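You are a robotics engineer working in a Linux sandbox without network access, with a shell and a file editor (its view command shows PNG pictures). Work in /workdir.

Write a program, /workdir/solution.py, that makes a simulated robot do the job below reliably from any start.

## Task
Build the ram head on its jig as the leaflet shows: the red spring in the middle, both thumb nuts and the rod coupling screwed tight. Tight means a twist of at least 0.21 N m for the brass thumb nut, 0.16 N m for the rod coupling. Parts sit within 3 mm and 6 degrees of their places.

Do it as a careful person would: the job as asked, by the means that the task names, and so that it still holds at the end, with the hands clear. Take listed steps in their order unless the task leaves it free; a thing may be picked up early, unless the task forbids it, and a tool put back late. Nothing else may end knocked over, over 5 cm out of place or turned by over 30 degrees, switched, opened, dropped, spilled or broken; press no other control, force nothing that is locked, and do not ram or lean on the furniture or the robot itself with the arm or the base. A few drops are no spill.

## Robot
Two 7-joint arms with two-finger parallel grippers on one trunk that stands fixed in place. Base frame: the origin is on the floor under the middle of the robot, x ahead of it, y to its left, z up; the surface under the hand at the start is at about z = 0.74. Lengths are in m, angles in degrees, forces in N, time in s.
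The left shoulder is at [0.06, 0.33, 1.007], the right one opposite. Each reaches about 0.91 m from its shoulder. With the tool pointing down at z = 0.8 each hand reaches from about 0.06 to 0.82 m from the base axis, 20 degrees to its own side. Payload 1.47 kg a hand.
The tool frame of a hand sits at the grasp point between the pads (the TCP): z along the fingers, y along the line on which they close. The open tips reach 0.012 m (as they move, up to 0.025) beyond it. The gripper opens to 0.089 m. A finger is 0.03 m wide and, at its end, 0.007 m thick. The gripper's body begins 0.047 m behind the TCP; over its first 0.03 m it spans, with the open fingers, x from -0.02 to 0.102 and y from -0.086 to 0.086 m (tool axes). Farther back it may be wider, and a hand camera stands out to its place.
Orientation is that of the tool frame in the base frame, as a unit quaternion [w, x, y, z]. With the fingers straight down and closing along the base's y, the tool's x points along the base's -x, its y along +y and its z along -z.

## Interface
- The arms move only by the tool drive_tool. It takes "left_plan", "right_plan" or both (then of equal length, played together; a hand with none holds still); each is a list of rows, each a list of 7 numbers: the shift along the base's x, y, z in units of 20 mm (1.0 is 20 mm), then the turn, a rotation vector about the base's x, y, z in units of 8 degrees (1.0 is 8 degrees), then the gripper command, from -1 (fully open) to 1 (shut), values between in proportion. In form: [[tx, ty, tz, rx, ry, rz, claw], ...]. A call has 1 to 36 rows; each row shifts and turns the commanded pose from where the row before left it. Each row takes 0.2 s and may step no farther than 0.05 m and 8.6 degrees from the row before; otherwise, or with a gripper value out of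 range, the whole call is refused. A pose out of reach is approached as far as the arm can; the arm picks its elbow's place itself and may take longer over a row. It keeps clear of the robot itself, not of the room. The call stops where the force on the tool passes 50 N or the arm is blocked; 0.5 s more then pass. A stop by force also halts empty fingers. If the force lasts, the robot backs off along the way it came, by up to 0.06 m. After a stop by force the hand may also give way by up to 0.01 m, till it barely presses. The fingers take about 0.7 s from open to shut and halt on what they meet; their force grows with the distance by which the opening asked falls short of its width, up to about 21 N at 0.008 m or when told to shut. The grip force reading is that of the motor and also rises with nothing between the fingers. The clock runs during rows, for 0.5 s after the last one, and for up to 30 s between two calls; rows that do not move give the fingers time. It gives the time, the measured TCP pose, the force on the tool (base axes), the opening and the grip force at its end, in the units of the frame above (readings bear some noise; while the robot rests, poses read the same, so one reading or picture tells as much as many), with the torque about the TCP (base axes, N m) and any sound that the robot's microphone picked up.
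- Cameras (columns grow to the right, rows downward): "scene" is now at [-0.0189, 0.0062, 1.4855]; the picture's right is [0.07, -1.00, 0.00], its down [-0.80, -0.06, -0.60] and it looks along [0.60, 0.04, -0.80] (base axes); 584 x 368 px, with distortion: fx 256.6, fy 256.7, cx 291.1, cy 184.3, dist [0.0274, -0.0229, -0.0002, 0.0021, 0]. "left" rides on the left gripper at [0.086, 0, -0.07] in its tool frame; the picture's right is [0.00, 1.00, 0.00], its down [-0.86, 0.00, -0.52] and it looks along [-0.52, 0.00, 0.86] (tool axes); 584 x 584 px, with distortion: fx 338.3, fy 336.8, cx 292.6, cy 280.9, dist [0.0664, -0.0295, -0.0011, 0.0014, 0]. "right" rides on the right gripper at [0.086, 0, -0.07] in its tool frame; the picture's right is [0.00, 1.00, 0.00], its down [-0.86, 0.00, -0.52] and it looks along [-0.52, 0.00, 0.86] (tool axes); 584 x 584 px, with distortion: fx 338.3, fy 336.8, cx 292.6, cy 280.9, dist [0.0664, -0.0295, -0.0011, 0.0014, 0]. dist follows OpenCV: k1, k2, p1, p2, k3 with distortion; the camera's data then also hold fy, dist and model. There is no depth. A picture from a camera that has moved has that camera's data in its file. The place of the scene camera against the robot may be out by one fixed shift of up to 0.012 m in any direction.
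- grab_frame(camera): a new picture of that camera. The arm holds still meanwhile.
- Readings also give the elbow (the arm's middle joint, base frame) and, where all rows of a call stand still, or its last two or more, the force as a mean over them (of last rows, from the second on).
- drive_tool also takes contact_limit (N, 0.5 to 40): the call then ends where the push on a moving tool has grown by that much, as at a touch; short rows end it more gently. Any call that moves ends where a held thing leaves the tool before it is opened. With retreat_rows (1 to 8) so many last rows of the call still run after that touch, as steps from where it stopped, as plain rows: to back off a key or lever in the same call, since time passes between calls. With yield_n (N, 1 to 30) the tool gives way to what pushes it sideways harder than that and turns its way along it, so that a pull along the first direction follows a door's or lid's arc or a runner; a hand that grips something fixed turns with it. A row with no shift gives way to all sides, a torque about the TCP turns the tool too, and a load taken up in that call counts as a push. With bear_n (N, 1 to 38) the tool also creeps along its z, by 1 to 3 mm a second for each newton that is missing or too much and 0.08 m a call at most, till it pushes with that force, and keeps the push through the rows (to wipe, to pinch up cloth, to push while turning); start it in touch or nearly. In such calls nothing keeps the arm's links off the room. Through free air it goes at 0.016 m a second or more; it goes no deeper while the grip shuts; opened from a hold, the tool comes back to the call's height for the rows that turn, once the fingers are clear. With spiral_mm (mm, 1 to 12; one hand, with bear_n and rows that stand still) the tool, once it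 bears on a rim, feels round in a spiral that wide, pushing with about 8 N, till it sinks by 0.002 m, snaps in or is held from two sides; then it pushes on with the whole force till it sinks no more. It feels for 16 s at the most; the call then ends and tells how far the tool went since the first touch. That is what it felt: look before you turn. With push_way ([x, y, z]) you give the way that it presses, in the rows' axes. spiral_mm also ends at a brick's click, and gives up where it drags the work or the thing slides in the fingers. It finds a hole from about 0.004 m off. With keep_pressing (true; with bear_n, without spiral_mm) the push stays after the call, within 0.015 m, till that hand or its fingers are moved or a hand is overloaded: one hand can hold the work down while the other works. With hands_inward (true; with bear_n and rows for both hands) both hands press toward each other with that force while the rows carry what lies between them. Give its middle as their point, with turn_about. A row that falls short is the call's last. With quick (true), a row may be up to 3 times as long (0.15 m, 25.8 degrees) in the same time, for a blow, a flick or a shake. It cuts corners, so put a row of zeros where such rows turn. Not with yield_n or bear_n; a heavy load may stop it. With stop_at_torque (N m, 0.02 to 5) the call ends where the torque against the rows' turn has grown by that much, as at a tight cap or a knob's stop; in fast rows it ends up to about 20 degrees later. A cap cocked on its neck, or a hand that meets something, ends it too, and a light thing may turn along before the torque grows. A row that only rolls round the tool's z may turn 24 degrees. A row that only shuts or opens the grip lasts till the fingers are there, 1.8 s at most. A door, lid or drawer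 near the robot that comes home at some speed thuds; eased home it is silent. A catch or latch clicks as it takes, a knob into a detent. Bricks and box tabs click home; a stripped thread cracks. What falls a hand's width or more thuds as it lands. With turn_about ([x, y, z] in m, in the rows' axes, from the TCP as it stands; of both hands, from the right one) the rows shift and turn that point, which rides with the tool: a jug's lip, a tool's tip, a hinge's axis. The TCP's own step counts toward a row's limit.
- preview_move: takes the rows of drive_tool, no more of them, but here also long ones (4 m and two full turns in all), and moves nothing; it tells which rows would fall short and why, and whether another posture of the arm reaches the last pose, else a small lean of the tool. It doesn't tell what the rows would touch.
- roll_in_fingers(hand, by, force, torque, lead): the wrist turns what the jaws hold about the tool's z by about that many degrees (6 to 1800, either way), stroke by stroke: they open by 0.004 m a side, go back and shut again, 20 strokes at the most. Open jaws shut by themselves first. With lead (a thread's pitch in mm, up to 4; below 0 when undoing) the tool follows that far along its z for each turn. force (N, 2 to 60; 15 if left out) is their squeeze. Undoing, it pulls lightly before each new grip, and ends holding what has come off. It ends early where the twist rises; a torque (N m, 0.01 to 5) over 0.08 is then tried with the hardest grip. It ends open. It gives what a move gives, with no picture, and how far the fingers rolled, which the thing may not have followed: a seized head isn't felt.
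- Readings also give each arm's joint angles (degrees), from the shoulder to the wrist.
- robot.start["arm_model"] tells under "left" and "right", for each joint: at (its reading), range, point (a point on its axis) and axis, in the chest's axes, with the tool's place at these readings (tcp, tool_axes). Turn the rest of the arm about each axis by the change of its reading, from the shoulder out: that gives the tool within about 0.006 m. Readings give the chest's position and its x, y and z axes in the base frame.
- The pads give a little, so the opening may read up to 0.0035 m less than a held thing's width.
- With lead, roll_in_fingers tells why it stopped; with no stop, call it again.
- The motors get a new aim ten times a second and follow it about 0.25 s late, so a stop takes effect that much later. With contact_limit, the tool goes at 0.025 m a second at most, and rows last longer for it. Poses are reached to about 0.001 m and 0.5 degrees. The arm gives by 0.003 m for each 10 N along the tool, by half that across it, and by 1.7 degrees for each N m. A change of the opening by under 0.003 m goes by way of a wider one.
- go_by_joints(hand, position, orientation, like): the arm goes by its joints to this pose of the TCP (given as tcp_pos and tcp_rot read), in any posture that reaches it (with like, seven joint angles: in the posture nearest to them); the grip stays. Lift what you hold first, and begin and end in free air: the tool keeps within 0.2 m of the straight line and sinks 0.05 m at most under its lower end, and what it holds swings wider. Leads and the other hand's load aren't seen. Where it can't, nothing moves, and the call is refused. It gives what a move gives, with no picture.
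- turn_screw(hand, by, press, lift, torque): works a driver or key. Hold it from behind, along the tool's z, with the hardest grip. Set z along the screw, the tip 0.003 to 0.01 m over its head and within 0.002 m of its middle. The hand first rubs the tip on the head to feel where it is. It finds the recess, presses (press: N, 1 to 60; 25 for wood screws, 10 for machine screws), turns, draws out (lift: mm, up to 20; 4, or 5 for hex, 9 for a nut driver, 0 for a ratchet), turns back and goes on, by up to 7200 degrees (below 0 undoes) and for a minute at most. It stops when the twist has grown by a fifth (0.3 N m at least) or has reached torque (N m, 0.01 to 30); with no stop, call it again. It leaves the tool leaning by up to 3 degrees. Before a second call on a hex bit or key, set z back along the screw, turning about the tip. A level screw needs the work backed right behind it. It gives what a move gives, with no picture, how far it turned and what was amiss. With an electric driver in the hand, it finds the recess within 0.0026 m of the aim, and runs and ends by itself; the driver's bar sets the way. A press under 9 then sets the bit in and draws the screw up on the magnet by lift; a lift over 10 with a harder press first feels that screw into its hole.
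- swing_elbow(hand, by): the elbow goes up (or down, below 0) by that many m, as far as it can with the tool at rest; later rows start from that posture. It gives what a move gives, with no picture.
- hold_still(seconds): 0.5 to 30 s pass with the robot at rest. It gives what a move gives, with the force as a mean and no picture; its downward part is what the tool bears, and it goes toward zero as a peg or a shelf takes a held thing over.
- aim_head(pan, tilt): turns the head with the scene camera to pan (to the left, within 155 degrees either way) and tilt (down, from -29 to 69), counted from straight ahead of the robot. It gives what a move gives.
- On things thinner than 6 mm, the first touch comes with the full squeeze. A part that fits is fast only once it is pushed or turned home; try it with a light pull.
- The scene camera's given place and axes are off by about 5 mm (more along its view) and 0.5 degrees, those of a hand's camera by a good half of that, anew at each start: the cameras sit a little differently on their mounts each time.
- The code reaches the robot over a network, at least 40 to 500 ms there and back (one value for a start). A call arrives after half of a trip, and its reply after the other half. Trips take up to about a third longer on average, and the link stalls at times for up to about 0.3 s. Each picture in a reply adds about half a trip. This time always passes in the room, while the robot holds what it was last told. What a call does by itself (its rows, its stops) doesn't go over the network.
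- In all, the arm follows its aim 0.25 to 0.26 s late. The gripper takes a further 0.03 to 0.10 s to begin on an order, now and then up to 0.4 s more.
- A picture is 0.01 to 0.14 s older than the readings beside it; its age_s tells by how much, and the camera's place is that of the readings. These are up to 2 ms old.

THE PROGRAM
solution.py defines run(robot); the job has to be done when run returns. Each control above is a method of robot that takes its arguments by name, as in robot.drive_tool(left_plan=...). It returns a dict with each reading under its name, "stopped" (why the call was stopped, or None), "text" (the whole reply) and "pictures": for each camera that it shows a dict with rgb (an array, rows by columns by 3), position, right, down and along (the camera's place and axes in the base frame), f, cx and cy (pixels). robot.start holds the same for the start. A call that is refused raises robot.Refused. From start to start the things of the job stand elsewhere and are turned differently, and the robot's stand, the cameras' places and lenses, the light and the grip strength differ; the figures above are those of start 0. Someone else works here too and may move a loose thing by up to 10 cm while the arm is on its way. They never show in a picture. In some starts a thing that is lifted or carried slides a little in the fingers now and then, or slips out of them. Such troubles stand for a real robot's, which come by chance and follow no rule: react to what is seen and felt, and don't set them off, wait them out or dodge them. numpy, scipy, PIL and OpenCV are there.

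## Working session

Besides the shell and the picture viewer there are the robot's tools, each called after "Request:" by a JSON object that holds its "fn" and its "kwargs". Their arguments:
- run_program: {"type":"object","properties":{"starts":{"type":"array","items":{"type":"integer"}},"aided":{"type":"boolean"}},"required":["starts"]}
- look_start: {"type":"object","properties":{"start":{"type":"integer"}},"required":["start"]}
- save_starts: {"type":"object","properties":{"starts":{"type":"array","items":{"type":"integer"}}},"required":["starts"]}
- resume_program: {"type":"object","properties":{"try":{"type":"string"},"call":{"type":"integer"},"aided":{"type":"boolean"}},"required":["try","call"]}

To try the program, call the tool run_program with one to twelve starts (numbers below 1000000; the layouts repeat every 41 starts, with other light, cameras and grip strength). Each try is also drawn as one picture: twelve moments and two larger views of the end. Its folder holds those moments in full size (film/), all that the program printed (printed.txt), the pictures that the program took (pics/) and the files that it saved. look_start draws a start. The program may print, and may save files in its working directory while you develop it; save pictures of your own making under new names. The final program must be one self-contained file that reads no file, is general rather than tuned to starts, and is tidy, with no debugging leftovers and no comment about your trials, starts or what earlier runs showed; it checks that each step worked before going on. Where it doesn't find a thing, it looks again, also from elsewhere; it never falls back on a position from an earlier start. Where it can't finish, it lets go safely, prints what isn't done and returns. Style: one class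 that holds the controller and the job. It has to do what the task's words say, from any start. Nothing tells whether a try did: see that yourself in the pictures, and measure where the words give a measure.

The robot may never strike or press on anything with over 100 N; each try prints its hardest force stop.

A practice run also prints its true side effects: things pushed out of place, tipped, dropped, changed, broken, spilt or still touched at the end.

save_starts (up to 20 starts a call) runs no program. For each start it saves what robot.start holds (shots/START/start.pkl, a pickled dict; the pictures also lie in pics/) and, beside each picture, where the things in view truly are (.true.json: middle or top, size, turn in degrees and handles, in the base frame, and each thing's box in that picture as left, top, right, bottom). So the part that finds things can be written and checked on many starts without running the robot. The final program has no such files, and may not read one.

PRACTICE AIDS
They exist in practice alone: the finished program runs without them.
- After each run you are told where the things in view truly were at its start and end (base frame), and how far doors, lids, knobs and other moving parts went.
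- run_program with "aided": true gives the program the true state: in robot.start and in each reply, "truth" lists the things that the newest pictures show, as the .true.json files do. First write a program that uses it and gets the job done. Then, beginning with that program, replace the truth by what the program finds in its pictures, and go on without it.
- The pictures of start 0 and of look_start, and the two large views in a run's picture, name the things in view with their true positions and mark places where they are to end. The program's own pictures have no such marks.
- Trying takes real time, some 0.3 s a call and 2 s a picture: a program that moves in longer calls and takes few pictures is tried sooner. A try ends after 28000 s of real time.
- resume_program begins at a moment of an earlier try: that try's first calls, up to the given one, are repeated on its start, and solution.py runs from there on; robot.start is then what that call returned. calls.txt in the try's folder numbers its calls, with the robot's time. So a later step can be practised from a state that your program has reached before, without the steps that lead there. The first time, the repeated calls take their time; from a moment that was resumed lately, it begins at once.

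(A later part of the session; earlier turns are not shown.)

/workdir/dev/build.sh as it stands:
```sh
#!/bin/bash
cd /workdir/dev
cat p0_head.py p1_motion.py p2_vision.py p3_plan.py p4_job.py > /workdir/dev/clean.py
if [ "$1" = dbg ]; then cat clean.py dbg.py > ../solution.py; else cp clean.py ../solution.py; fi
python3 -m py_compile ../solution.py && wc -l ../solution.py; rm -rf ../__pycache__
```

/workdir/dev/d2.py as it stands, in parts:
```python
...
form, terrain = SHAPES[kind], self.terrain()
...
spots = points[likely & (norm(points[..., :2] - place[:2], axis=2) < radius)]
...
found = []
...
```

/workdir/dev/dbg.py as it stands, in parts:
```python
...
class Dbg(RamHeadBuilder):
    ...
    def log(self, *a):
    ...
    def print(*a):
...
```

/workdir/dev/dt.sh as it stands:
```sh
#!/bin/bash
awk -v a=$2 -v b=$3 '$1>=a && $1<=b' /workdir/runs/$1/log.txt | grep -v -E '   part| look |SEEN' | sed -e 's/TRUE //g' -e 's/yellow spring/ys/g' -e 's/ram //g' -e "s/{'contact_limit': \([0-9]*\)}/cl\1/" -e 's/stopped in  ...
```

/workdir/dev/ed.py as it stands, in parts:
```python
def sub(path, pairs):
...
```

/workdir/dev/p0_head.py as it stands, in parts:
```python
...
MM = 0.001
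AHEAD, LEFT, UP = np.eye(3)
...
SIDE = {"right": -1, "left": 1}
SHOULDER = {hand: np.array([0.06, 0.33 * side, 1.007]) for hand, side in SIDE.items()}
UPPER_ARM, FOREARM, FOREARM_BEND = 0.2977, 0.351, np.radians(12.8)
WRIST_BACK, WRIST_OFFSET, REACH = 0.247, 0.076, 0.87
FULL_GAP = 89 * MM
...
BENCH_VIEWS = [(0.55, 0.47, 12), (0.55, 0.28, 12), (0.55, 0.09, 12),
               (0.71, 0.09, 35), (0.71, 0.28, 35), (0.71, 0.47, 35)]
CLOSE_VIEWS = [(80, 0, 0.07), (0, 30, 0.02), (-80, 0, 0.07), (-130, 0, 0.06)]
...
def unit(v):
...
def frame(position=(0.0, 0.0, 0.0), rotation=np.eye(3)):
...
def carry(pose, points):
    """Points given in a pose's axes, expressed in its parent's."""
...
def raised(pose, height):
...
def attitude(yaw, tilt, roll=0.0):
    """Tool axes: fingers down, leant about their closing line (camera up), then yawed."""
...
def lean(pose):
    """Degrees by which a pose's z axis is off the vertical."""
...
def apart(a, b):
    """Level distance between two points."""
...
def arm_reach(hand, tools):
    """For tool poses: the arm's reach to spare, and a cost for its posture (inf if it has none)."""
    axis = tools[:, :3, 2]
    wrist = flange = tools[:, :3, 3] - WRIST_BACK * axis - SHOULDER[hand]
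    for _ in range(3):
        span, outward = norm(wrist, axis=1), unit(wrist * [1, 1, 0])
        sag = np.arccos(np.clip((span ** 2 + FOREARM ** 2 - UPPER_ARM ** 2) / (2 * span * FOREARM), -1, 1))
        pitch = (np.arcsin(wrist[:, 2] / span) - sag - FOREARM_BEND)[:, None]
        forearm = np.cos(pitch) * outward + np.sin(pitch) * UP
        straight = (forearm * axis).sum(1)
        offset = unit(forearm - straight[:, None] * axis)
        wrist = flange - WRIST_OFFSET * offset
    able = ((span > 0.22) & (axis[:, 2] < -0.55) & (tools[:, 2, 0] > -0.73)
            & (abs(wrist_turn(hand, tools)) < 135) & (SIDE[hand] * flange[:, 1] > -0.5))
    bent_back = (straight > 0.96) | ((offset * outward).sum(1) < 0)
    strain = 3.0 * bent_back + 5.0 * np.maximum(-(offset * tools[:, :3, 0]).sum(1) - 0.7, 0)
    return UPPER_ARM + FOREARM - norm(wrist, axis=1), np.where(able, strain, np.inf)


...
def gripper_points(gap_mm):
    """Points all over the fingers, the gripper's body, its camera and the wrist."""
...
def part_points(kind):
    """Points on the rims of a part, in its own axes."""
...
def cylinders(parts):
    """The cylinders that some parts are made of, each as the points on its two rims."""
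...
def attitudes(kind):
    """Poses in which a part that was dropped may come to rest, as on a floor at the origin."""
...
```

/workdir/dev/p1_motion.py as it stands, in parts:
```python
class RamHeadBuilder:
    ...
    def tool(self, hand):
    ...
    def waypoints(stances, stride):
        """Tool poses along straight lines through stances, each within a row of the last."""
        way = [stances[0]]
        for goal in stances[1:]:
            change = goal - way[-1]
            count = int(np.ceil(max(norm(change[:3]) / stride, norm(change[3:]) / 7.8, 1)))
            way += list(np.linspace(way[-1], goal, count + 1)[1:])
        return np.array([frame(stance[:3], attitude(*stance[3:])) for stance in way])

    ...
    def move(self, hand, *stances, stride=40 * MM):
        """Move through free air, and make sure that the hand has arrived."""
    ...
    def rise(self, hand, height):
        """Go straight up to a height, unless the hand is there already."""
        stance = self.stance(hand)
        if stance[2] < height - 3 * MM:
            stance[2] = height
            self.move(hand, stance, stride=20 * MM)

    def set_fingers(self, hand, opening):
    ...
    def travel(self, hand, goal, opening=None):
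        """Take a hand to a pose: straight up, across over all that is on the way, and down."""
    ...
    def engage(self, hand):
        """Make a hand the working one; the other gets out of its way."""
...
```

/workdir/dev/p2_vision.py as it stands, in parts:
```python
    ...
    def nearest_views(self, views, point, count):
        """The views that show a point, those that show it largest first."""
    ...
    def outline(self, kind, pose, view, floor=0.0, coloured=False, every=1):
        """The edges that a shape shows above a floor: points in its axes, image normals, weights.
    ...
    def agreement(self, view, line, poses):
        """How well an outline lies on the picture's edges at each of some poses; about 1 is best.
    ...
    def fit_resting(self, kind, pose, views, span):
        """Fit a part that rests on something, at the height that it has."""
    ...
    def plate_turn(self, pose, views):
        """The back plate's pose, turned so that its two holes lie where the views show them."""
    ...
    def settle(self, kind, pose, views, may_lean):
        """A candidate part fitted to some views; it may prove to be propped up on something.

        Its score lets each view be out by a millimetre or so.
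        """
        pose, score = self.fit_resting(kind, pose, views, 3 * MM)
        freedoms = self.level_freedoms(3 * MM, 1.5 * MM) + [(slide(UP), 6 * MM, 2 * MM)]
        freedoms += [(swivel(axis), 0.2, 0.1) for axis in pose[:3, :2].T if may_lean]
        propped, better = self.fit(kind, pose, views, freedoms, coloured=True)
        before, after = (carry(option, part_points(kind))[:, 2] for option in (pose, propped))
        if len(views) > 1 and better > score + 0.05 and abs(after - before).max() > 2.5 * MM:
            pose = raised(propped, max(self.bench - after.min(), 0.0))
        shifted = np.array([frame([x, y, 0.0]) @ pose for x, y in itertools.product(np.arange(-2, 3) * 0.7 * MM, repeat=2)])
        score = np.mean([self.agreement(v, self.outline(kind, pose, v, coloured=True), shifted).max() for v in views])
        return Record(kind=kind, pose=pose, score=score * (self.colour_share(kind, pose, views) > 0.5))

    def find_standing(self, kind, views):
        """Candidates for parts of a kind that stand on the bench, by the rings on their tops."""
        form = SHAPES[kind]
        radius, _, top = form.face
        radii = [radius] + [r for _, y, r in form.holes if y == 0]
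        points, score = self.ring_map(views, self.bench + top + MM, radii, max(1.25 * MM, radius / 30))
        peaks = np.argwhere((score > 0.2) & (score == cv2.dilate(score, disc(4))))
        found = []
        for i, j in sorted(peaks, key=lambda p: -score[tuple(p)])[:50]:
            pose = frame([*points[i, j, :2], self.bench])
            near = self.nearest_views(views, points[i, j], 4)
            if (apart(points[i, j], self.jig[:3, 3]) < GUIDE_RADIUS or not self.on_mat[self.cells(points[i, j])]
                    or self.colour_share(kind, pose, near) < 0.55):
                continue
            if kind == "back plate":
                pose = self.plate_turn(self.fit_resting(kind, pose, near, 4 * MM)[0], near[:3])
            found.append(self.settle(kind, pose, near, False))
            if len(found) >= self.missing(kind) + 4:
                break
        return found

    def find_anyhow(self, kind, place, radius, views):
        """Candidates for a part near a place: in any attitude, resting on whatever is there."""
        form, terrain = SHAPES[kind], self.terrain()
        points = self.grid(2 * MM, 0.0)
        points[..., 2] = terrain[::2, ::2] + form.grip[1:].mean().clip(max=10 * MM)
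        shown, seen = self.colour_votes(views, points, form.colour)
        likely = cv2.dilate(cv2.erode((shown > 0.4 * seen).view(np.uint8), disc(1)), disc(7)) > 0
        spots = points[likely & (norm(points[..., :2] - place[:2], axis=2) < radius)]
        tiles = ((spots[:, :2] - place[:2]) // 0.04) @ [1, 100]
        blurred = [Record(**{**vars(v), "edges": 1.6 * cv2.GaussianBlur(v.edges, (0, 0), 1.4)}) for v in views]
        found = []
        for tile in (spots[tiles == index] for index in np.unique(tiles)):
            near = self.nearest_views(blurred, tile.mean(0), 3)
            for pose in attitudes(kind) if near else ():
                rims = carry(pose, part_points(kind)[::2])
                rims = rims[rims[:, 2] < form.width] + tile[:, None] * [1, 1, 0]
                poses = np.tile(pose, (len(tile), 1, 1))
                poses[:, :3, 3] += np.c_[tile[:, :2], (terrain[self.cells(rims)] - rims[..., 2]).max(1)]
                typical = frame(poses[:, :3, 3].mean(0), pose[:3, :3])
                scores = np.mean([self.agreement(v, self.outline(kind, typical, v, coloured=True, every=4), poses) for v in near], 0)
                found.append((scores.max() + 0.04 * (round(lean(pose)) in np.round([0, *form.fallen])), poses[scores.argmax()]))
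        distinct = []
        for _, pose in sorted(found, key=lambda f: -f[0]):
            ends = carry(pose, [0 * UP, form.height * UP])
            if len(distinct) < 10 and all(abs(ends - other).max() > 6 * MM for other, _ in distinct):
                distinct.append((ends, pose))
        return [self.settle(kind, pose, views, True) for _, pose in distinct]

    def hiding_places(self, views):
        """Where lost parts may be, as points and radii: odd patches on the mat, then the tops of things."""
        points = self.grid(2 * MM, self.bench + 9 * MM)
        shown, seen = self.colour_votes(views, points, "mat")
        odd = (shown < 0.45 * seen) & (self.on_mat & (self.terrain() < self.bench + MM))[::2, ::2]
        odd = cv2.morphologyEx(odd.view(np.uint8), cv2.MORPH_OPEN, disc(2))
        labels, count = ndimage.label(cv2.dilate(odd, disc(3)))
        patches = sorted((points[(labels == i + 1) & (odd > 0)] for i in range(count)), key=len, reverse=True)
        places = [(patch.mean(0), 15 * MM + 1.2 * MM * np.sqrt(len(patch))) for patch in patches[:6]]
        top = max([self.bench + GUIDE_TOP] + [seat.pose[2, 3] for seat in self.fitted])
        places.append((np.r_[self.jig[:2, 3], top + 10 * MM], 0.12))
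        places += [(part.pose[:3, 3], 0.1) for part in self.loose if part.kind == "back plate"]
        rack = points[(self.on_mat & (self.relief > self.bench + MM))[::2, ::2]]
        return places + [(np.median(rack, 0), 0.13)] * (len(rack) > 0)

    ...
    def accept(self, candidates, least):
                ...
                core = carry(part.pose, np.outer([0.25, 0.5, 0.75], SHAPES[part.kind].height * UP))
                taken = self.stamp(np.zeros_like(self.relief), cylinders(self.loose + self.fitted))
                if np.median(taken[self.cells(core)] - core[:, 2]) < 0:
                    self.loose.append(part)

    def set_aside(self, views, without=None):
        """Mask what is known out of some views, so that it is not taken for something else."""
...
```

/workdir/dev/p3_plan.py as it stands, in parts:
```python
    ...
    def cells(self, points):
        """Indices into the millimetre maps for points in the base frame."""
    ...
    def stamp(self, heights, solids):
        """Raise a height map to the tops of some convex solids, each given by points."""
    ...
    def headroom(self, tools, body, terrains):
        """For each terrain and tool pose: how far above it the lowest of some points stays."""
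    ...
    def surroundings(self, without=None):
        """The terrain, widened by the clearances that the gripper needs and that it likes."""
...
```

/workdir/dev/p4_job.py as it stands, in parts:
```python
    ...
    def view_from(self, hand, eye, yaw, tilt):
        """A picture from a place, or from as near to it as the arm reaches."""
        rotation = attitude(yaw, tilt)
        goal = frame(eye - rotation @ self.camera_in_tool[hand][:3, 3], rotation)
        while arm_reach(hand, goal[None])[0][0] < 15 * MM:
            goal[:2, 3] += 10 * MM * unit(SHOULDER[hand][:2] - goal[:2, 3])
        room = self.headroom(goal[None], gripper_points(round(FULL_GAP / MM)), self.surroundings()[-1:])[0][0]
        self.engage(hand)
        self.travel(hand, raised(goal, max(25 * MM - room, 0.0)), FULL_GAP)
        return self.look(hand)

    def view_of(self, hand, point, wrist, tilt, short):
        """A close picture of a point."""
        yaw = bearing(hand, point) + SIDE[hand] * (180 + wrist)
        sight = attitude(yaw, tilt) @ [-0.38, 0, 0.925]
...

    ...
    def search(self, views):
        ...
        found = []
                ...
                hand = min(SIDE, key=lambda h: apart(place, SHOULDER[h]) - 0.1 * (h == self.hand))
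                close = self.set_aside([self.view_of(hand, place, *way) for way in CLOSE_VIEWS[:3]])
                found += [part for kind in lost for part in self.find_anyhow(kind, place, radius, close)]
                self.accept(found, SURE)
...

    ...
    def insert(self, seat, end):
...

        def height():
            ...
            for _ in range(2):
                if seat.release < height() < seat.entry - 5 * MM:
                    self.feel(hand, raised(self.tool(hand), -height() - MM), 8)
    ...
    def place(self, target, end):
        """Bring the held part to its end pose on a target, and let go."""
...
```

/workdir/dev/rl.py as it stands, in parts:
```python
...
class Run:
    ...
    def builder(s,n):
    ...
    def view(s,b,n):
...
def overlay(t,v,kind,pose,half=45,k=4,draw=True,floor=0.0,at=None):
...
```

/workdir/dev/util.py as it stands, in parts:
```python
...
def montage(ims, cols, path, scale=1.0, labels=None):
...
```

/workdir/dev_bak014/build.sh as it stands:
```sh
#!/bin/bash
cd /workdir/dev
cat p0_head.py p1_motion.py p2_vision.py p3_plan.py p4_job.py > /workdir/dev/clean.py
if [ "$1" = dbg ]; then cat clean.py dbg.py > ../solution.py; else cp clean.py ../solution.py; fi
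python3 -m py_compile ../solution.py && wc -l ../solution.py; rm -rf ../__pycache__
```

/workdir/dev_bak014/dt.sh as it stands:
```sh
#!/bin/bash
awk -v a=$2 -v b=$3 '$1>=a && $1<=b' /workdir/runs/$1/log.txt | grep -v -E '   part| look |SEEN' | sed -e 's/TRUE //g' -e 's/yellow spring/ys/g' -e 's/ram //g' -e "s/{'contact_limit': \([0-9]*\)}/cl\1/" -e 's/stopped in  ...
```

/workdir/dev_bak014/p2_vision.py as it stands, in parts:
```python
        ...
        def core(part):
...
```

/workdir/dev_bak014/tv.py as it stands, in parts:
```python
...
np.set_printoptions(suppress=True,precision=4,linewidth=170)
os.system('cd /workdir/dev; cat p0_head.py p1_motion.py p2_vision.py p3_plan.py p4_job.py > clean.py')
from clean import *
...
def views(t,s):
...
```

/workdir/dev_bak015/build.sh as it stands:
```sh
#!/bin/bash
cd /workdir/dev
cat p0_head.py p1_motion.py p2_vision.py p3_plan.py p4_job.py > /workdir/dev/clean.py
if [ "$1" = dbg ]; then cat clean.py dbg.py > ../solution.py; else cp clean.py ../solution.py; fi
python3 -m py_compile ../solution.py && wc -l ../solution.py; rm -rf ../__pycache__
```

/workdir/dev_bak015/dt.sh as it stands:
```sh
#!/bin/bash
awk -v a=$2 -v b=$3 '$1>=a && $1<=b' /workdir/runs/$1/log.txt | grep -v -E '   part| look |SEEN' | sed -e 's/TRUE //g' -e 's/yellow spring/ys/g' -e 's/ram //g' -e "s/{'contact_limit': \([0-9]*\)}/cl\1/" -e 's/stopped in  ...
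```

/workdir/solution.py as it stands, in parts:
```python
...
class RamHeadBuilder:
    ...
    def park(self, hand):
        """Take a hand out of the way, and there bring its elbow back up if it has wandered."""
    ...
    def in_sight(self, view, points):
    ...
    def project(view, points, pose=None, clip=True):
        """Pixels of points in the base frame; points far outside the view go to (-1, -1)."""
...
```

```bash
cd /workdir/dev; cat > /tmp/e.py <<'E'
from ed import sub
sub('p0_head.py',[
("WRIST_BACK, WRIST_OFFSET, REACH = 0.247, 0.076, 0.87","WRIST_BACK, WRIST_OFFSET, REACH, FOLDED_SPARE = 0.247, 0.076, 0.87, 0.43"),
("""    able = ((span > 0.22) & (axis[:, 2] < -0.55) & (tools[:, 2, 0] > -0.73)
""","""    spare = UPPER_ARM + FOREARM - norm(wrist, axis=1)
    able = ((np.maximum(spare, UPPER_ARM + FOREARM - span) < FOLDED_SPARE)
            & (axis[:, 2] < -0.55) & (tools[:, 2, 0] > -0.73)
"""),
("""    return UPPER_ARM + FOREARM - norm(wrist, axis=1), np.where(able, strain, np.inf)
""","""    return spare, np.where(able, strain, np.inf)


def stance_pose(stance):
    return frame(stance[:3], attitude(*stance[3:]))


def within_reach(hand, stance, margin):
    \"\"\"A stance, shifted to or from the shoulder until the arm is neither stretched nor folded.\"\"\"
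    inward = np.r_[unit(SHOULDER[hand][:2] - stance[:2]), np.zeros(4)]
    for _ in range(80):
        spare = arm_reach(hand, stance_pose(stance)[None])[0][0]
        if margin < spare < FOLDED_SPARE - 3 * margin:
            break
        stance = stance + np.copysign(4 * MM, FOLDED_SPARE / 2 - spare) * inward
    return stance
"""),
])
sub('p1_motion.py',[
("        return np.array([frame(stance[:3], attitude(*stance[3:])) for stance in way])","        return np.array([stance_pose(stance) for stance in way])"),
('''        """Go straight up to a height, unless the hand is there already."""
        stance = self.stance(hand)
        if stance[2] < height - 3 * MM:
            stance[2] = height
            self.move(hand, stance, stride=20 * MM)
''','''        """Go up to a height, unless the hand is there already: straight, where the reach allows."""
        start = self.stance(hand)
        if start[2] < height - 3 * MM:
            lifts = np.linspace(0, height - start[2], int((height - start[2]) / (20 * MM)) + 2)[1:]
            self.move(hand, *[within_reach(hand, start + lift * np.eye(6)[2], 0.0) for lift in lifts], stride=22 * MM)
'''),
])
sub('p4_job.py',[
("""        goal = frame(eye - rotation @ self.camera_in_tool[hand][:3, 3], rotation)
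        while arm_reach(hand, goal[None])[0][0] < 15 * MM:
            goal[:2, 3] += 10 * MM * unit(SHOULDER[hand][:2] - goal[:2, 3])
        room = self.headroom(goal[None], gripper_points(round(FULL_GAP / MM)), self.surroundings()[-1:])[0][0]
        self.engage(hand)
        self.travel(hand, raised(goal, max(25 * MM - room, 0.0)), FULL_GAP)
""","""        goal = np.r_[eye - attitude(yaw, tilt) @ self.camera_in_tool[hand][:3, 3], yaw, tilt, 0.0]
        body, ground = gripper_points(round(FULL_GAP / MM)), self.surroundings()[-1:]
        for _ in range(2):
            goal = within_reach(hand, goal, 15 * MM)
            goal[2] += max(25 * MM - self.headroom(stance_pose(goal)[None], body, ground)[0][0], 0.0)
        self.engage(hand)
        self.travel(hand, stance_pose(goal), FULL_GAP)
"""),
("""        rotation = attitude(yaw, tilt)
        goal = np.r_""","""        goal = np.r_"""),
('''        """A close picture of a point."""
''','''        """A close picture of a point; near the shoulder there is no room to tilt the tool."""
        tilt = np.clip(200 * (apart(point, SHOULDER[hand]) - 0.42), 0, tilt)
'''),
("""                close = self.set_aside([self.view_of(hand, place, *way) for way in CLOSE_VIEWS[:3]])
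""","""                close = [self.view_of(hand, place, *way) for way in CLOSE_VIEWS[:3]]
                close = self.set_aside(self.nearest_views(close, place, 3))
"""),
("seat.release < height() < seat.entry - 5 * MM","seat.release < height() < seat.entry - 3 * MM"),
])
sub('p2_vision.py',[
("""        for tile in (spots[tiles == index] for index in np.unique(tiles)):
            near = self.nearest_views(blurred, tile.mean(0), 3)
            for pose in attitudes(kind) if near else ():
                rims = carry(pose, part_points(kind)[::2])
                rims = rims[rims[:, 2] < form.width] + tile[:, None] * [1, 1, 0]
                poses = np.tile(pose, (len(tile), 1, 1))
                poses[:, :3, 3] += np.c_[tile[:, :2], (terrain[self.cells(rims)] - rims[..., 2]).max(1)]
                typical = frame(poses[:, :3, 3].mean(0), pose[:3, :3])
                scores = np.mean([self.agreement(v, self.outline(kind, typical, v, coloured=True, every=4), poses) for v in near], 0)
                found.append((scores.max() + 0.04 * (round(lean(pose)) in np.round([0, *form.fallen])), poses[scores.argmax()]))
""","""        for tile, pose in itertools.product((spots[tiles == i] for i in np.unique(tiles)), attitudes(kind)):
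            rims = carry(pose, part_points(kind)[::2])
            rims = rims[rims[:, 2] < form.width] + tile[:, None] * [1, 1, 0]
            poses = np.tile(pose, (len(tile), 1, 1))
            poses[:, :3, 3] += np.c_[tile[:, :2], (terrain[self.cells(rims)] - rims[..., 2]).max(1)]
            typical = frame(poses[:, :3, 3].mean(0), pose[:3, :3])
            scores = np.mean([self.agreement(v, self.outline(kind, typical, v, coloured=True, every=4), poses)
                              for v in blurred], 0)
            usual = round(lean(pose)) in np.round([0, *form.fallen])
            found.append((scores.max() + 0.04 * usual, poses[scores.argmax()]))
"""),
("""                taken = self.stamp(np.zeros_like(self.relief), cylinders(self.loose + self.fitted))
                if np.median(taken[self.cells(core)] - core[:, 2]) < 0:
""","""                taken = self.stamp(np.zeros_like(self.relief), cylinders(self.loose))
                if (taken[self.cells(core)] < core[:, 2]).all():
"""),
("""for patch in patches[:6]]
""","""for patch in patches[:6]]
        places.sort(key=lambda place: apart(place[0], self.jig[:3, 3]))
"""),
("15 * MM + 1.2 * MM * np.sqrt","18 * MM + 1.2 * MM * np.sqrt"),
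("""            pose = raised(propped, max(self.bench - after.min(), 0.0))
""","""            pose = raised(propped, max(self.bench - after.min(), 0.0))
        if kind == "back plate":
            pose = self.fit_resting(kind, self.plate_turn(pose, views[:3]), views, 3 * MM)[0]
"""),
("""            if kind == "back plate":
                pose = self.plate_turn(self.fit_resting(kind, pose, near, 4 * MM)[0], near[:3])
            found""","""            found"""),
])
E
PYTHONPATH=. python3 /tmp/e.py; cat > d6.py <<'E'
from rl import *
r=Run('015_start47'); b=r.builder(266)
for hand in SIDE:
  for dx,dy in ((0,0),(-.04,-.04),(-.04,.04),(.04,.04)):
    print([round(norm(within_reach(hand,g:=np.r_[np.array([x+dx,SIDE[hand]*y+dy,1.08])-attitude(SIDE[hand]*180,t)@b.camera_in_tool[hand][:3,3],SIDE[hand]*180,t,0],0.015)-g),3) for x,y,t in BENCH_VIEWS])
V=b.set_aside([r.view(b,k) for k in (260,263,266)])
T=time.time(); F=b.find_anyhow('punch',b.jig[:3,3]+0.062*UP,0.12,V); print(time.time()-T,[(round(x.score,2),round(lean(x.pose)),carry(x.pose,0.03*UP).round(3)) for x in F][:5])
r=Run('015_start55'); b=r.builder(915)
V=b.set_aside([r.view(b,k) for k in (909,912,915)])
T=time.time(); F=b.find_anyhow('back plate',np.array([0.695,0.093,0.75]),0.084,V); F.sort(key=lambda f:-f.score); print(time.time()-T,[(round(x.score,2),round(lean(x.pose)),x.pose[:3,1].round(3)) for x in F][:5])
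montage([overlay(b,v,'back plate',F[0].pose,half=190,k=1.2) for v in V],3,'/tmp/m.png')
E
python3 d6.py & python3 a8.py x A,C,D,E,An,Dn; wait; cat tv.py | head -30
```

```text
   A punch 79s 0.65*1 L82 | 0.64*1 L80 | 0.54*2 L78 | 0.46*9 L60 | 0.44*10 L60
   C red spring 7s 0.87*2 L94 | 0.87*2 L94 | 0.86*1 L90 | 0.86*2 L94 | 0.86*1 L90
   D yellow spring 10s 1.00*3 L29 | 0.99*3 L26 | 0.98*1 L24 | 0.95*1 L18 | 0.95*2 L17
[np.float64(0.0), np.float64(0.0), np.float64(0.0), np.float64(0.0), np.float64(0.0), np.float64(0.0)]
[np.float64(0.0), np.float64(0.0), np.float64(0.0), np.float64(0.0), np.float64(0.0), np.float64(0.0)]
[np.float64(0.0), np.float64(0.0), np.float64(0.0), np.float64(0.0), np.float64(0.0), np.float64(0.0)]
[np.float64(0.0), np.float64(0.0), np.float64(0.0), np.float64(0.0), np.float64(0.0), np.float64(0.0)]
[np.float64(0.0), np.float64(0.0), np.float64(0.0), np.float64(0.0), np.float64(0.0), np.float64(0.0)]
[np.float64(0.0), np.float64(0.0), np.float64(0.0), np.float64(0.0), np.float64(0.0), np.float64(0.0)]
[np.float64(0.0), np.float64(0.0), np.float64(0.0), np.float64(0.0), np.float64(0.0), np.float64(0.0)]
[np.float64(0.0), np.float64(0.0), np.float64(0.0), np.float64(0.0), np.float64(0.0), np.float64(0.0)]
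74.4469108581543 [(np.float64(0.61), 86, array([0.653, 0.034, 0.801])), (np.float64(0.59), 76, array([0.652, 0.034, 0.803])), (np.float64(0.4), 54, array([0.644, 0.047, 0.814])), (np.float64(0.39), 36, array([0.669, 0.005, 0.779])), (np.float64(0.47), 36, array([0.66 , 0.024, 0.781]))]
37.441545724868774 [(np.float64(0.23), 0, array([-0.688,  0.726,  0.   ])), (np.float64(0.21), 16, array([ 0.813, -0.575,  0.087])), (np.float64(0.16), 40, array([ 0.85 , -0.528,  0.   ])), (np.float64(0.16), 32, array([0.88 , 0.451, 0.151])), (np.float64(0.13), 40, array([0.451, 0.853, 0.261]))]
   E coupling 73s 0.44*1 L104 | 0.34 L101 | 0.32*6 L126 | 0.30*10 L126 | 0.28 L18
   An punch 69s 0.30 L79 | 0.24 L81 | 0.22 L86 | 0.00 L86 | 0.00 L86
   Dn punch 61s 0.27 L0 | 0.21 L93 | 0.19 L86 | 0.00 L86 | 0.00 L86
"""survey replay: tv.py 006:<start> or 014:<start>"""
from rl import *
import os
def truth(s): return json.load(open('/workdir/shots/%d/pics/000_scene.true.json'%s))['things']
def errs(t,s):
    th=truth(s); E=[]
    for f in t.loose:
        p=carry(f.pose,SHAPES[f.kind].height/2*UP); n=min(th,key=lambda a:apart(a['centre'],p))
        if apart(n['centre'],p)<0.015: E.append((p-n['centre'])*1000)
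    E=np.array(E); print('   err mean',E.mean(0).round(2),'rms',np.sqrt((E**2).mean(0)).round(2),'max',abs(E).max(0).round(1),len(E))
def mapimg(t):
    h=t.terrain()-t.bench
    im=cv2.applyColorMap((np.sqrt(np.clip(h/0.28,0,1))*255).astype(np.uint8),cv2.COLORMAP_TURBO)[:,:,::-1].copy()
    im[~t.on_mat]//=2
    return cv2.resize(im[::-1,::-1],None,fx=0.5,fy=0.5,interpolation=cv2.INTER_AREA)
def load(spec):
    run,s=spec.split(':'); s=int(s)
    t=RamHeadBuilder(Record(start=pickle.load(open('/workdir/shots/%d/start.pkl'%s,'rb'))))
    if run=='006':
        V=[t.make_view(f.split('_')[-1][:-4],pickle.load(open(f,'rb'))['pic'],0.089) for f in sorted(glob.glob('/workdir/runs/006_start%d/pic_*.pkl'%s))]
        V=V[:6]+V[10:16]+V[6:10]+V[16:]
    else:
        r=Run('%s_start%d'%(run,s)); V=[r.view(t,k) for k in sorted(r.looks)[:20]]
    return t,V,s
if __name__=='__main__':
  for spec in sys.argv[1:]:
    t,V,s=load(spec); T=time.time()
    t.scan=lambda: V[:12]
    it=iter(V[12:]); asked=[]
    def vo(hand,point,*way):
```

View /tmp/m.png

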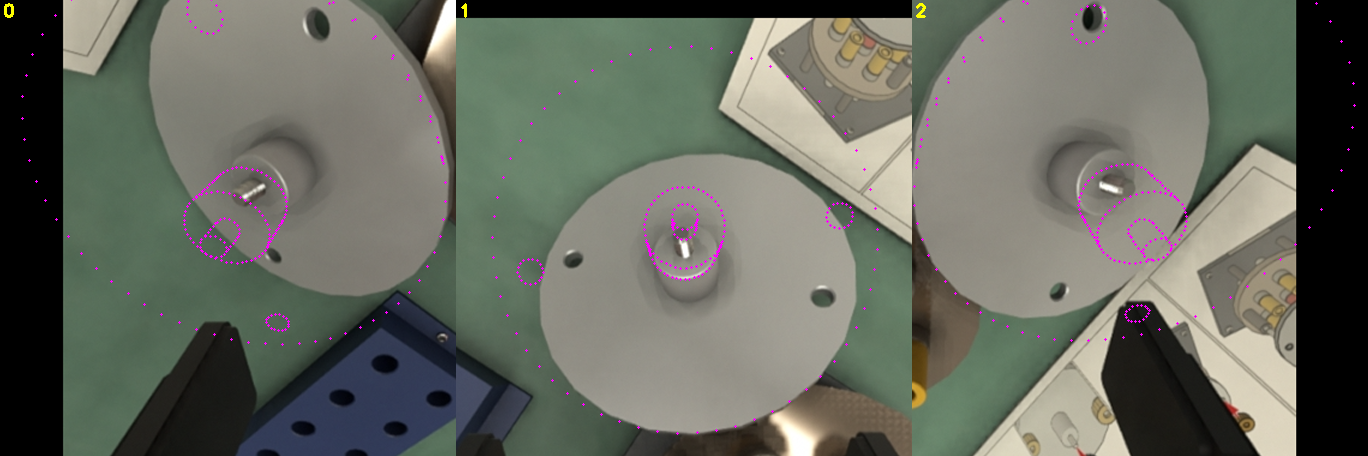

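```bash
cd /workdir/dev; cat > d6.py <<'E'
from rl import *
r=Run('015_start55'); b=r.builder(915); b.loose=[p for p in b.loose if p.kind!='back plate']
V=b.set_aside([r.view(b,k) for k in (909,912,915)])
T=time.time(); F=b.find_anyhow('back plate',np.array([0.695,0.093,0.75]),0.084,V); F.sort(key=lambda f:-f.score); print(time.time()-T,[(round(x.score,2),round(lean(x.pose)),x.pose[:3,1].round(3)) for x in F][:5])
montage([overlay(b,v,'back plate',F[0].pose,half=190,k=1.2) for v in V],3,'/tmp/m.png')
E
python3 d6.py & python3 tv.py 014:18 006:15 2>&1 | cut -c1-200; wait
```

```text
39.17280387878418 [(np.float64(0.95), 21, array([ 0.378, -0.906,  0.191])), (np.float64(0.94), 22, array([ 0.379, -0.906,  0.188])), (np.float64(0.93), 22, array([ 0.375, -0.906,  0.197])), (np.float64(0.91), 22, array([ 0.375, -0.906,  0.198])), (np.float64(0.91), 22, array([ 0.375, -0.906,  0.198]))]
   rej 0.6 [('punch', 0.57, 0, [0.673, 0.279]), ('punch', 0.52, 0, [0.568, 0.319]), ('punch', 0.11, 0, [0.938, 0.003]), ('punch', 0.11, 0, [0.856, 0.001]), ('punch', 0.1, 0, [0.974, 0.006])]
   rej 0.6 [('back p', 0.27, 0, [0.937, 0.377]), ('back p', 0.2, 0, [0.923, 0.362]), ('back p', 0.13, 0, [0.957, -0.568])]
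   rej 0.6 [('thumb ', 0.72, 0, [0.66, -0.389]), ('thumb ', 0.62, 0, [0.488, -0.279]), ('thumb ', 0.61, 0, [0.551, -0.305]), ('thumb ', 0.58, 0, [0.519, -0.504]), ('coupli', 0.33, 0, [0.738, -0.287])]
   rej 0.6 [('punch', 0.56, 86, [0.506, -0.095]), ('punch', 0.48, 54, [0.505, -0.093]), ('punch', 0.47, 54, [0.505, -0.093]), ('punch', 0.46, 72, [0.504, -0.093]), ('punch', 0.39, 36, [0.496, -0.093])
   rej 0.6 [('punch', 0.56, 86, [0.506, -0.095]), ('punch', 0.48, 54, [0.505, -0.093]), ('punch', 0.47, 54, [0.505, -0.093]), ('punch', 0.46, 72, [0.504, -0.093]), ('punch', 0.39, 36, [0.496, -0.093])
   rej 0.6 [('punch', 0.56, 86, [0.506, -0.095]), ('punch', 0.48, 54, [0.505, -0.093]), ('punch', 0.47, 54, [0.505, -0.093]), ('punch', 0.46, 72, [0.504, -0.093]), ('punch', 0.39, 36, [0.496, -0.093])
   rej 0.6 [('punch', 0.56, 86, [0.506, -0.095]), ('punch', 0.48, 54, [0.505, -0.093]), ('punch', 0.47, 54, [0.505, -0.093]), ('punch', 0.46, 72, [0.504, -0.093]), ('punch', 0.39, 36, [0.496, -0.093])
   rej 0.6 [('punch', 0.56, 86, [0.506, -0.095]), ('punch', 0.48, 54, [0.505, -0.093]), ('punch', 0.47, 54, [0.505, -0.093]), ('punch', 0.46, 72, [0.504, -0.093]), ('punch', 0.39, 36, [0.496, -0.093])
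   rej 0.45 [('punch', 0.39, 36, [0.496, -0.093]), ('punch', 0.38, 18, [0.489, -0.096]), ('punch', 0.36, 54, [0.477, -0.095]), ('punch', 0.36, 36, [0.563, -0.052]), ('punch', 0.36, 36, [0.492, -0.096]
014:18 [ 0.6104 -0.1295  0.7403] 257 s asked [[0.48899999260902405, -0.09700000286102295, 0.7490000128746033], [0.9129999876022339, 0.30000001192092896, 0.7490000128746033], [0.61, -0.13, 0.802], [0.7
   err mean [0.46 0.13 0.44] rms [0.99 0.65 0.56] max [1.5 1.4 0.8] 16
   missing {}
   accepted {'punch': [(0.89,), (0.87,), (0.83,), (0.81,), (0.78,), (0.76,), (0.56, 86)], 'red sp': [(1.19,)], 'yellow': [(1.21,), (1.2,), (1.2,), (1.2,), (1.18,), (1.18,)], 'sleeve': [(0.92,), (0.91,
   rej 0.6 [('punch', 0.16, 0, [0.859, -0.174]), ('punch', 0.13, 0, [0.928, -0.71]), ('punch', 0.11, 0, [0.937, 0.002]), ('punch', 0.08, 0, [0.851, 0.033]), ('punch', 0.07, 0, [0.969, -0.123])]
   rej 0.6 [('back p', 0.2, 0, [0.924, 0.414]), ('back p', 0.19, 0, [0.956, -0.505]), ('back p', 0.16, 0, [0.958, -0.525])]
   rej 0.6 [('thumb ', 0.64, 0, [0.502, -0.123]), ('thumb ', 0.58, 0, [0.49, -0.286]), ('thumb ', 0.58, 0, [0.492, -0.349]), ('thumb ', 0.55, 0, [0.556, -0.29]), ('coupli', 0.36, 0, [0.661, -0.433])]
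   rej 0.6 [('punch', 0.31, 72, [0.523, 0.028]), ('punch', 0.29, 72, [0.519, 0.028]), ('punch', 0.22, 86, [0.52, 0.019]), ('punch', 0.0, 86, [0.477, 0.062])]
   rej 0.45 [('punch', 0.31, 72, [0.523, 0.028]), ('punch', 0.29, 72, [0.519, 0.028]), ('punch', 0.22, 86, [0.52, 0.019]), ('punch', 0.0, 86, [0.477, 0.062])]
006:15 [ 0.6102 -0.0801  0.7398] 64 s asked [[0.5180000066757202, 0.0430000014603138, 0.7490000128746033]]
   err mean [ 0.21 -0.   -0.08] rms [0.41 0.7  0.35] max [1.1 1.5 0.5] 16
   missing {}
   accepted {'punch': [(0.87,), (0.85,), (0.83,), (0.77,), (0.74,), (0.73,), (0.63, 86)], 'red sp': [(1.23,)], 'yellow': [(1.2,), (1.19,), (1.19,), (1.18,), (1.18,), (1.15,)], 'sleeve': [(0.87,), (0.8
```

View /tmp/m.png

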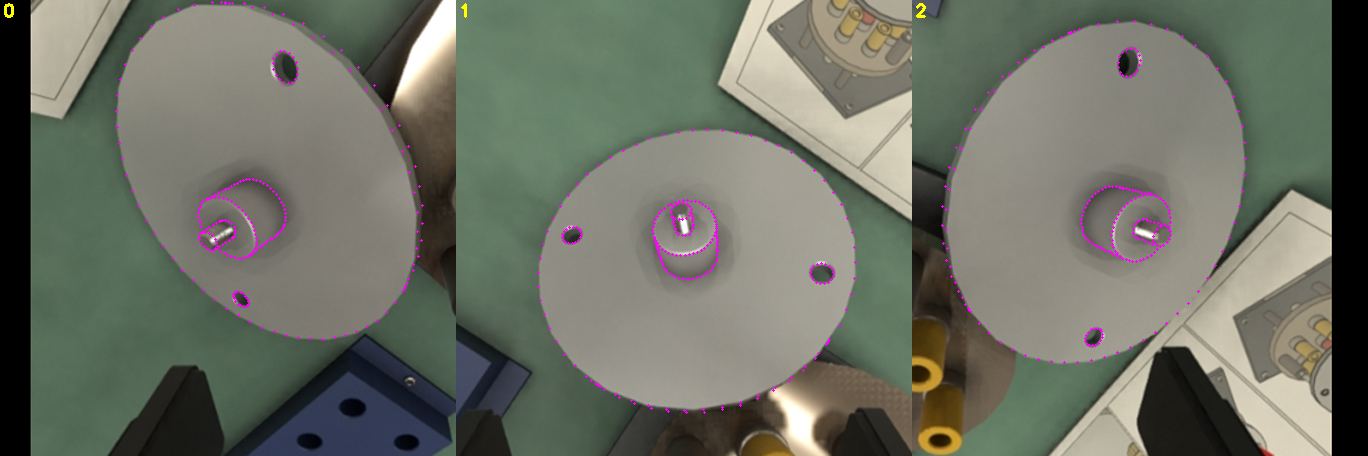

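```bash
cd /workdir/dev; sed -i "s/^FORCE = {.*/FORCE_ALL = {'punch': (2, 0.35), 'red spring': (1, 0.15), 'yellow spring': (1, 0.2), 'sleeve': (1, 0.2), 'back plate': (1, 0.15), 'thumb nut': (1, 0.4), 'coupling': (1, 0.4)}\nFORCE = {}/" dbg.py; ./build.sh dbg; cat >> ../solution.py <<'E'


def run(robot):
    b = Dbg(robot)
    b.engage('right')
    b.move('right', np.array([0.45,-0.15,1.0,-226.8,0,0]), np.array([0.3288,-0.1502,0.90,-226.8,0,0]))
    for st in ([0.3173,-0.159,0.8655,-146.1,30,0],):
        try: b.move('right', np.array(st))
        except RuntimeError as e: b.log('PRINT', e)
    for k in range(2):
        try: b.park('right'); b.log('parked'); break
        except RuntimeError as e: b.log('PRINT', e)
    for p in ([0.35,-0.14,0.75],[0.29,-0.33,0.75],[0.3,-0.5,0.75]):
        for way in CLOSE_VIEWS[:3]:
            try:
                v=b.view_of('right', np.array(p), *way); b.log('sees', b.in_sight(v, np.array([p]))[0], b.project(v, np.array([p])).round())
            except RuntimeError as e: b.log('PRINT', e)
    b.park('right')
E
```

```text
1761 ../solution.py
```

Request:
{"fn": "run_program", "kwargs": {"starts": [52], "aided": true}}

```text
start 52: the program ran to its end; ended at 66 s after 33 calls; force stops 0; side effects: none; picture: runs/016_start52/film.png
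truly, at the start (base frame, m): ram punch middle [0.66, -0.018, 0.77], turned -42.0 degrees; red spring middle [0.4, -0.409, 0.752], turned -88.0 degrees; ram punch middle [0.464, -0.139, 0.77], turned -69.0 degrees; yellow spring middle [0.636, -0.492, 0.752], turned 113.0 degrees; ram punch middle [0.542, -0.105, 0.77], turned -91.0 degrees; yellow spring middle [0.796, -0.154, 0.752], turned -27.0 degrees; ram punch middle [0.396, 0.032, 0.77], turned -22.0 degrees; yellow spring middle [0.616, -0.282, 0.752], turned -53.0 degrees; ram punch middle [0.65, 0.262, 0.77], turned 108.0 degrees; yellow spring middle [0.739, -0.384, 0.752], turned -102.0 degrees; ram punch middle [0.799, 0.207, 0.77], turned -63.0 degrees; yellow spring middle [0.556, -0.302, 0.752], turned -91.0 degrees; ram punch middle [0.543, -0.056, 0.77], turned -56.0 degrees; yellow spring middle [0.514, -0.256, 0.752], turned 71.0 degrees; ram back plate middle [0.753, 0.094, 0.76], turned -93.0 degrees; spacer sleeve middle [0.539, -0.188, 0.758], turned -73.0 degrees
truly, at the end (base frame, m): ram punch middle [0.66, -0.018, 0.77], turned -42.0 degrees; red spring middle [0.4, -0.409, 0.752], turned -88.0 degrees; ram punch middle [0.464, -0.139, 0.77], turned -69.0 degrees; yellow spring middle [0.636, -0.492, 0.752], turned 113.0 degrees; ram punch middle [0.542, -0.105, 0.77], turned -91.0 degrees; yellow spring middle [0.796, -0.154, 0.752], turned -27.0 degrees; ram punch middle [0.396, 0.032, 0.77], turned -22.0 degrees; yellow spring middle [0.616, -0.282, 0.752], turned -53.0 degrees; ram punch middle [0.65, 0.262, 0.77], turned 108.0 degrees; yellow spring middle [0.739, -0.384, 0.752], turned -102.0 degrees; ram punch middle [0.799, 0.207, 0.77], turned -63.0 degrees; yellow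 spring middle [0.556, -0.302, 0.752], turned -91.0 degrees; ram punch middle [0.543, -0.056, 0.77], turned -56.0 degrees; yellow spring middle [0.514, -0.256, 0.752], turned 71.0 degrees; ram back plate middle [0.753, 0.094, 0.76], turned -93.0 degrees; spacer sleeve middle [0.539, -0.188, 0.758], turned -73.0 degrees
```

```bash
cd /workdir/dev; ./dt.sh 016_start52 0 99 170
```

```text
 1 3.6 . drive left 12 [0.3292 0.4491 1.0494] [89.8 0.1 -0.2] gap 0.0887 F [-0.2 0.0 0.4] J [15 -43 -27 135 -18 84 -94] E [-0.1 0.4 1.26] 
 2 11.0 . drive right 34 [ 0.3285 -0.1484 0.9026] [-226.7 0. 0. ] gap 0.0887 F [-0.9 -0.7 0.2] J [44 -24 -9 151 -5 53 85] E [ 0.01 -0.38 1.3 ] 
 3 13.9 . drive right 12 [ 0.3172 -0.1605 0.8647] [-146.2 29.9 -0.3] gap 0.0887 F [0.2 0.9 -0.1] J [41 -41 -24 181 -44 11 26] E [-0.04 -0.45 1.26] 
 4 16.7 . drive right 10 [ 0.3282 -0.4513 1.0487] [-89.9 0.2 0.3] gap 0.0887 F [0.1 -0.1 0.0] J [54 -66 -44 132 -40 103 -68] E [-0.06 -0.56 1.16] 
 5 18.5 . go_by right 0 {'position': [0.3282 -0.4513 1.0487] 'orientation': [0.001 0.707 0.708 0.003] 'like': [0 -39 -18 135 -11 82 -102]} [ 0.3279 -0.4512 1.0484] [-89.8
 5 18.5 parked
 6 22.9 . drive right 18 [ 0.3188 -0.1559 0.8783] [-226.9 0.3 0.1] gap 0.0887 F [0.1 -0.8 -0.3] J [-16 -36 50 154 32 55 55] E [-0.07 -0.25 1.26] 
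 8 23.9 sees True [[239. 223.]]
 9 27.1 . drive right 12 [ 0.332 -0.1523 0.8805] [-146.6 0.2 0.1] gap 0.0887 F [0.4 0.1 0.8] J [-2 -26 35 153 19 50 -15] E [-0.03 -0.3 1.29] 
 11 28.1 sees True [[291. 203.]]
 12 31.4 . drive right 12 [ 0.3224 -0.1618 0.8794] [-66.7 -0.5 0.1] gap 0.0887 F [-0.1 0.8 -0.4] J [14 -25 19 156 10 49 -88] E [-0.02 -0.33 1.29] 
 14 32.6 sees True [[347. 219.]]
 15 38.7 . drive right 26 [ 0.3711 -0.3226 0.8787] [-259.9 0.2 0.1] gap 0.0887 F [-0.5 -0.6 -0.3] J [-39 -31 40 155 24 52 62] E [-0.01 -0.23 1.28] 
 17 39.7 sees True [[421. 246.]]
 18 42.9 . drive right 12 [ 0.3759 -0.3309 0.8805] [-180. 0.1 -0.2] gap 0.0887 F [-0.6 -0.3 -1.0] J [-24 -25 24 155 14 50 -11] E [-0.01 -0.28 1.29] 
 20 44.0 sees True [[292. 338.]]
 21 47.2 . drive right 12 [ 0.3718 -0.3369 0.8795] [-99.7 0.1 0.1] gap 0.0887 F [0.1 0.2 0.0] J [-10 -24 9 156 5 48 -86] E [-0.01 -0.31 1.29] 
 23 48.2 sees True [[164. 245.]]
 24 54.3 . drive right 26 [ 0.3165 -0.5052 0.8788] [-295.8 0.1 -0.1] gap 0.0887 F [0.9 -0.6 -1.1] J [-63 -28 29 156 17 50 68] E [ 0.04 -0.23 1.29] 
 26 55.4 sees True [[321. 231.]]
 27 58.5 . drive right 12 [ 0.3165 -0.5127 0.8801] [-215.2 -0.1 0.3] gap 0.0887 F [-0.3 -0.9 -0.1] J [-49 -24 14 155 7 49 -6] E [ 0.02 -0.27 1.3 ] 
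 29 59.6 sees True [[291. 263.]]
 30 62.8 . drive right 12 [ 0.3115 -0.514 0.8798] [-135.2 -0.1 -0. ] gap 0.0887 F [-0.2 -0.3 0.1] J [-36 -24 -1 156 0 48 -81] E [ 0. -0.29 1.3 ] 
 32 63.8 sees True [[263. 233.]]
 33 65.8 . drive right 6 [ 0.3293 -0.4487 1.0507] [-89.8 0.2 0.1] gap 0.0887 F [0.0 0.4 0.1] J [-21 -36 -2 135 -1 81 -113] E [-0.06 -0.28 1.27] 
```

```bash
cd /workdir/dev; ./build.sh dbg; rm -rf ../dev_bak017; mkdir ../dev_bak017; cp p?_*.py dbg.py ../dev_bak017
```

```text
1761 ../solution.py
```

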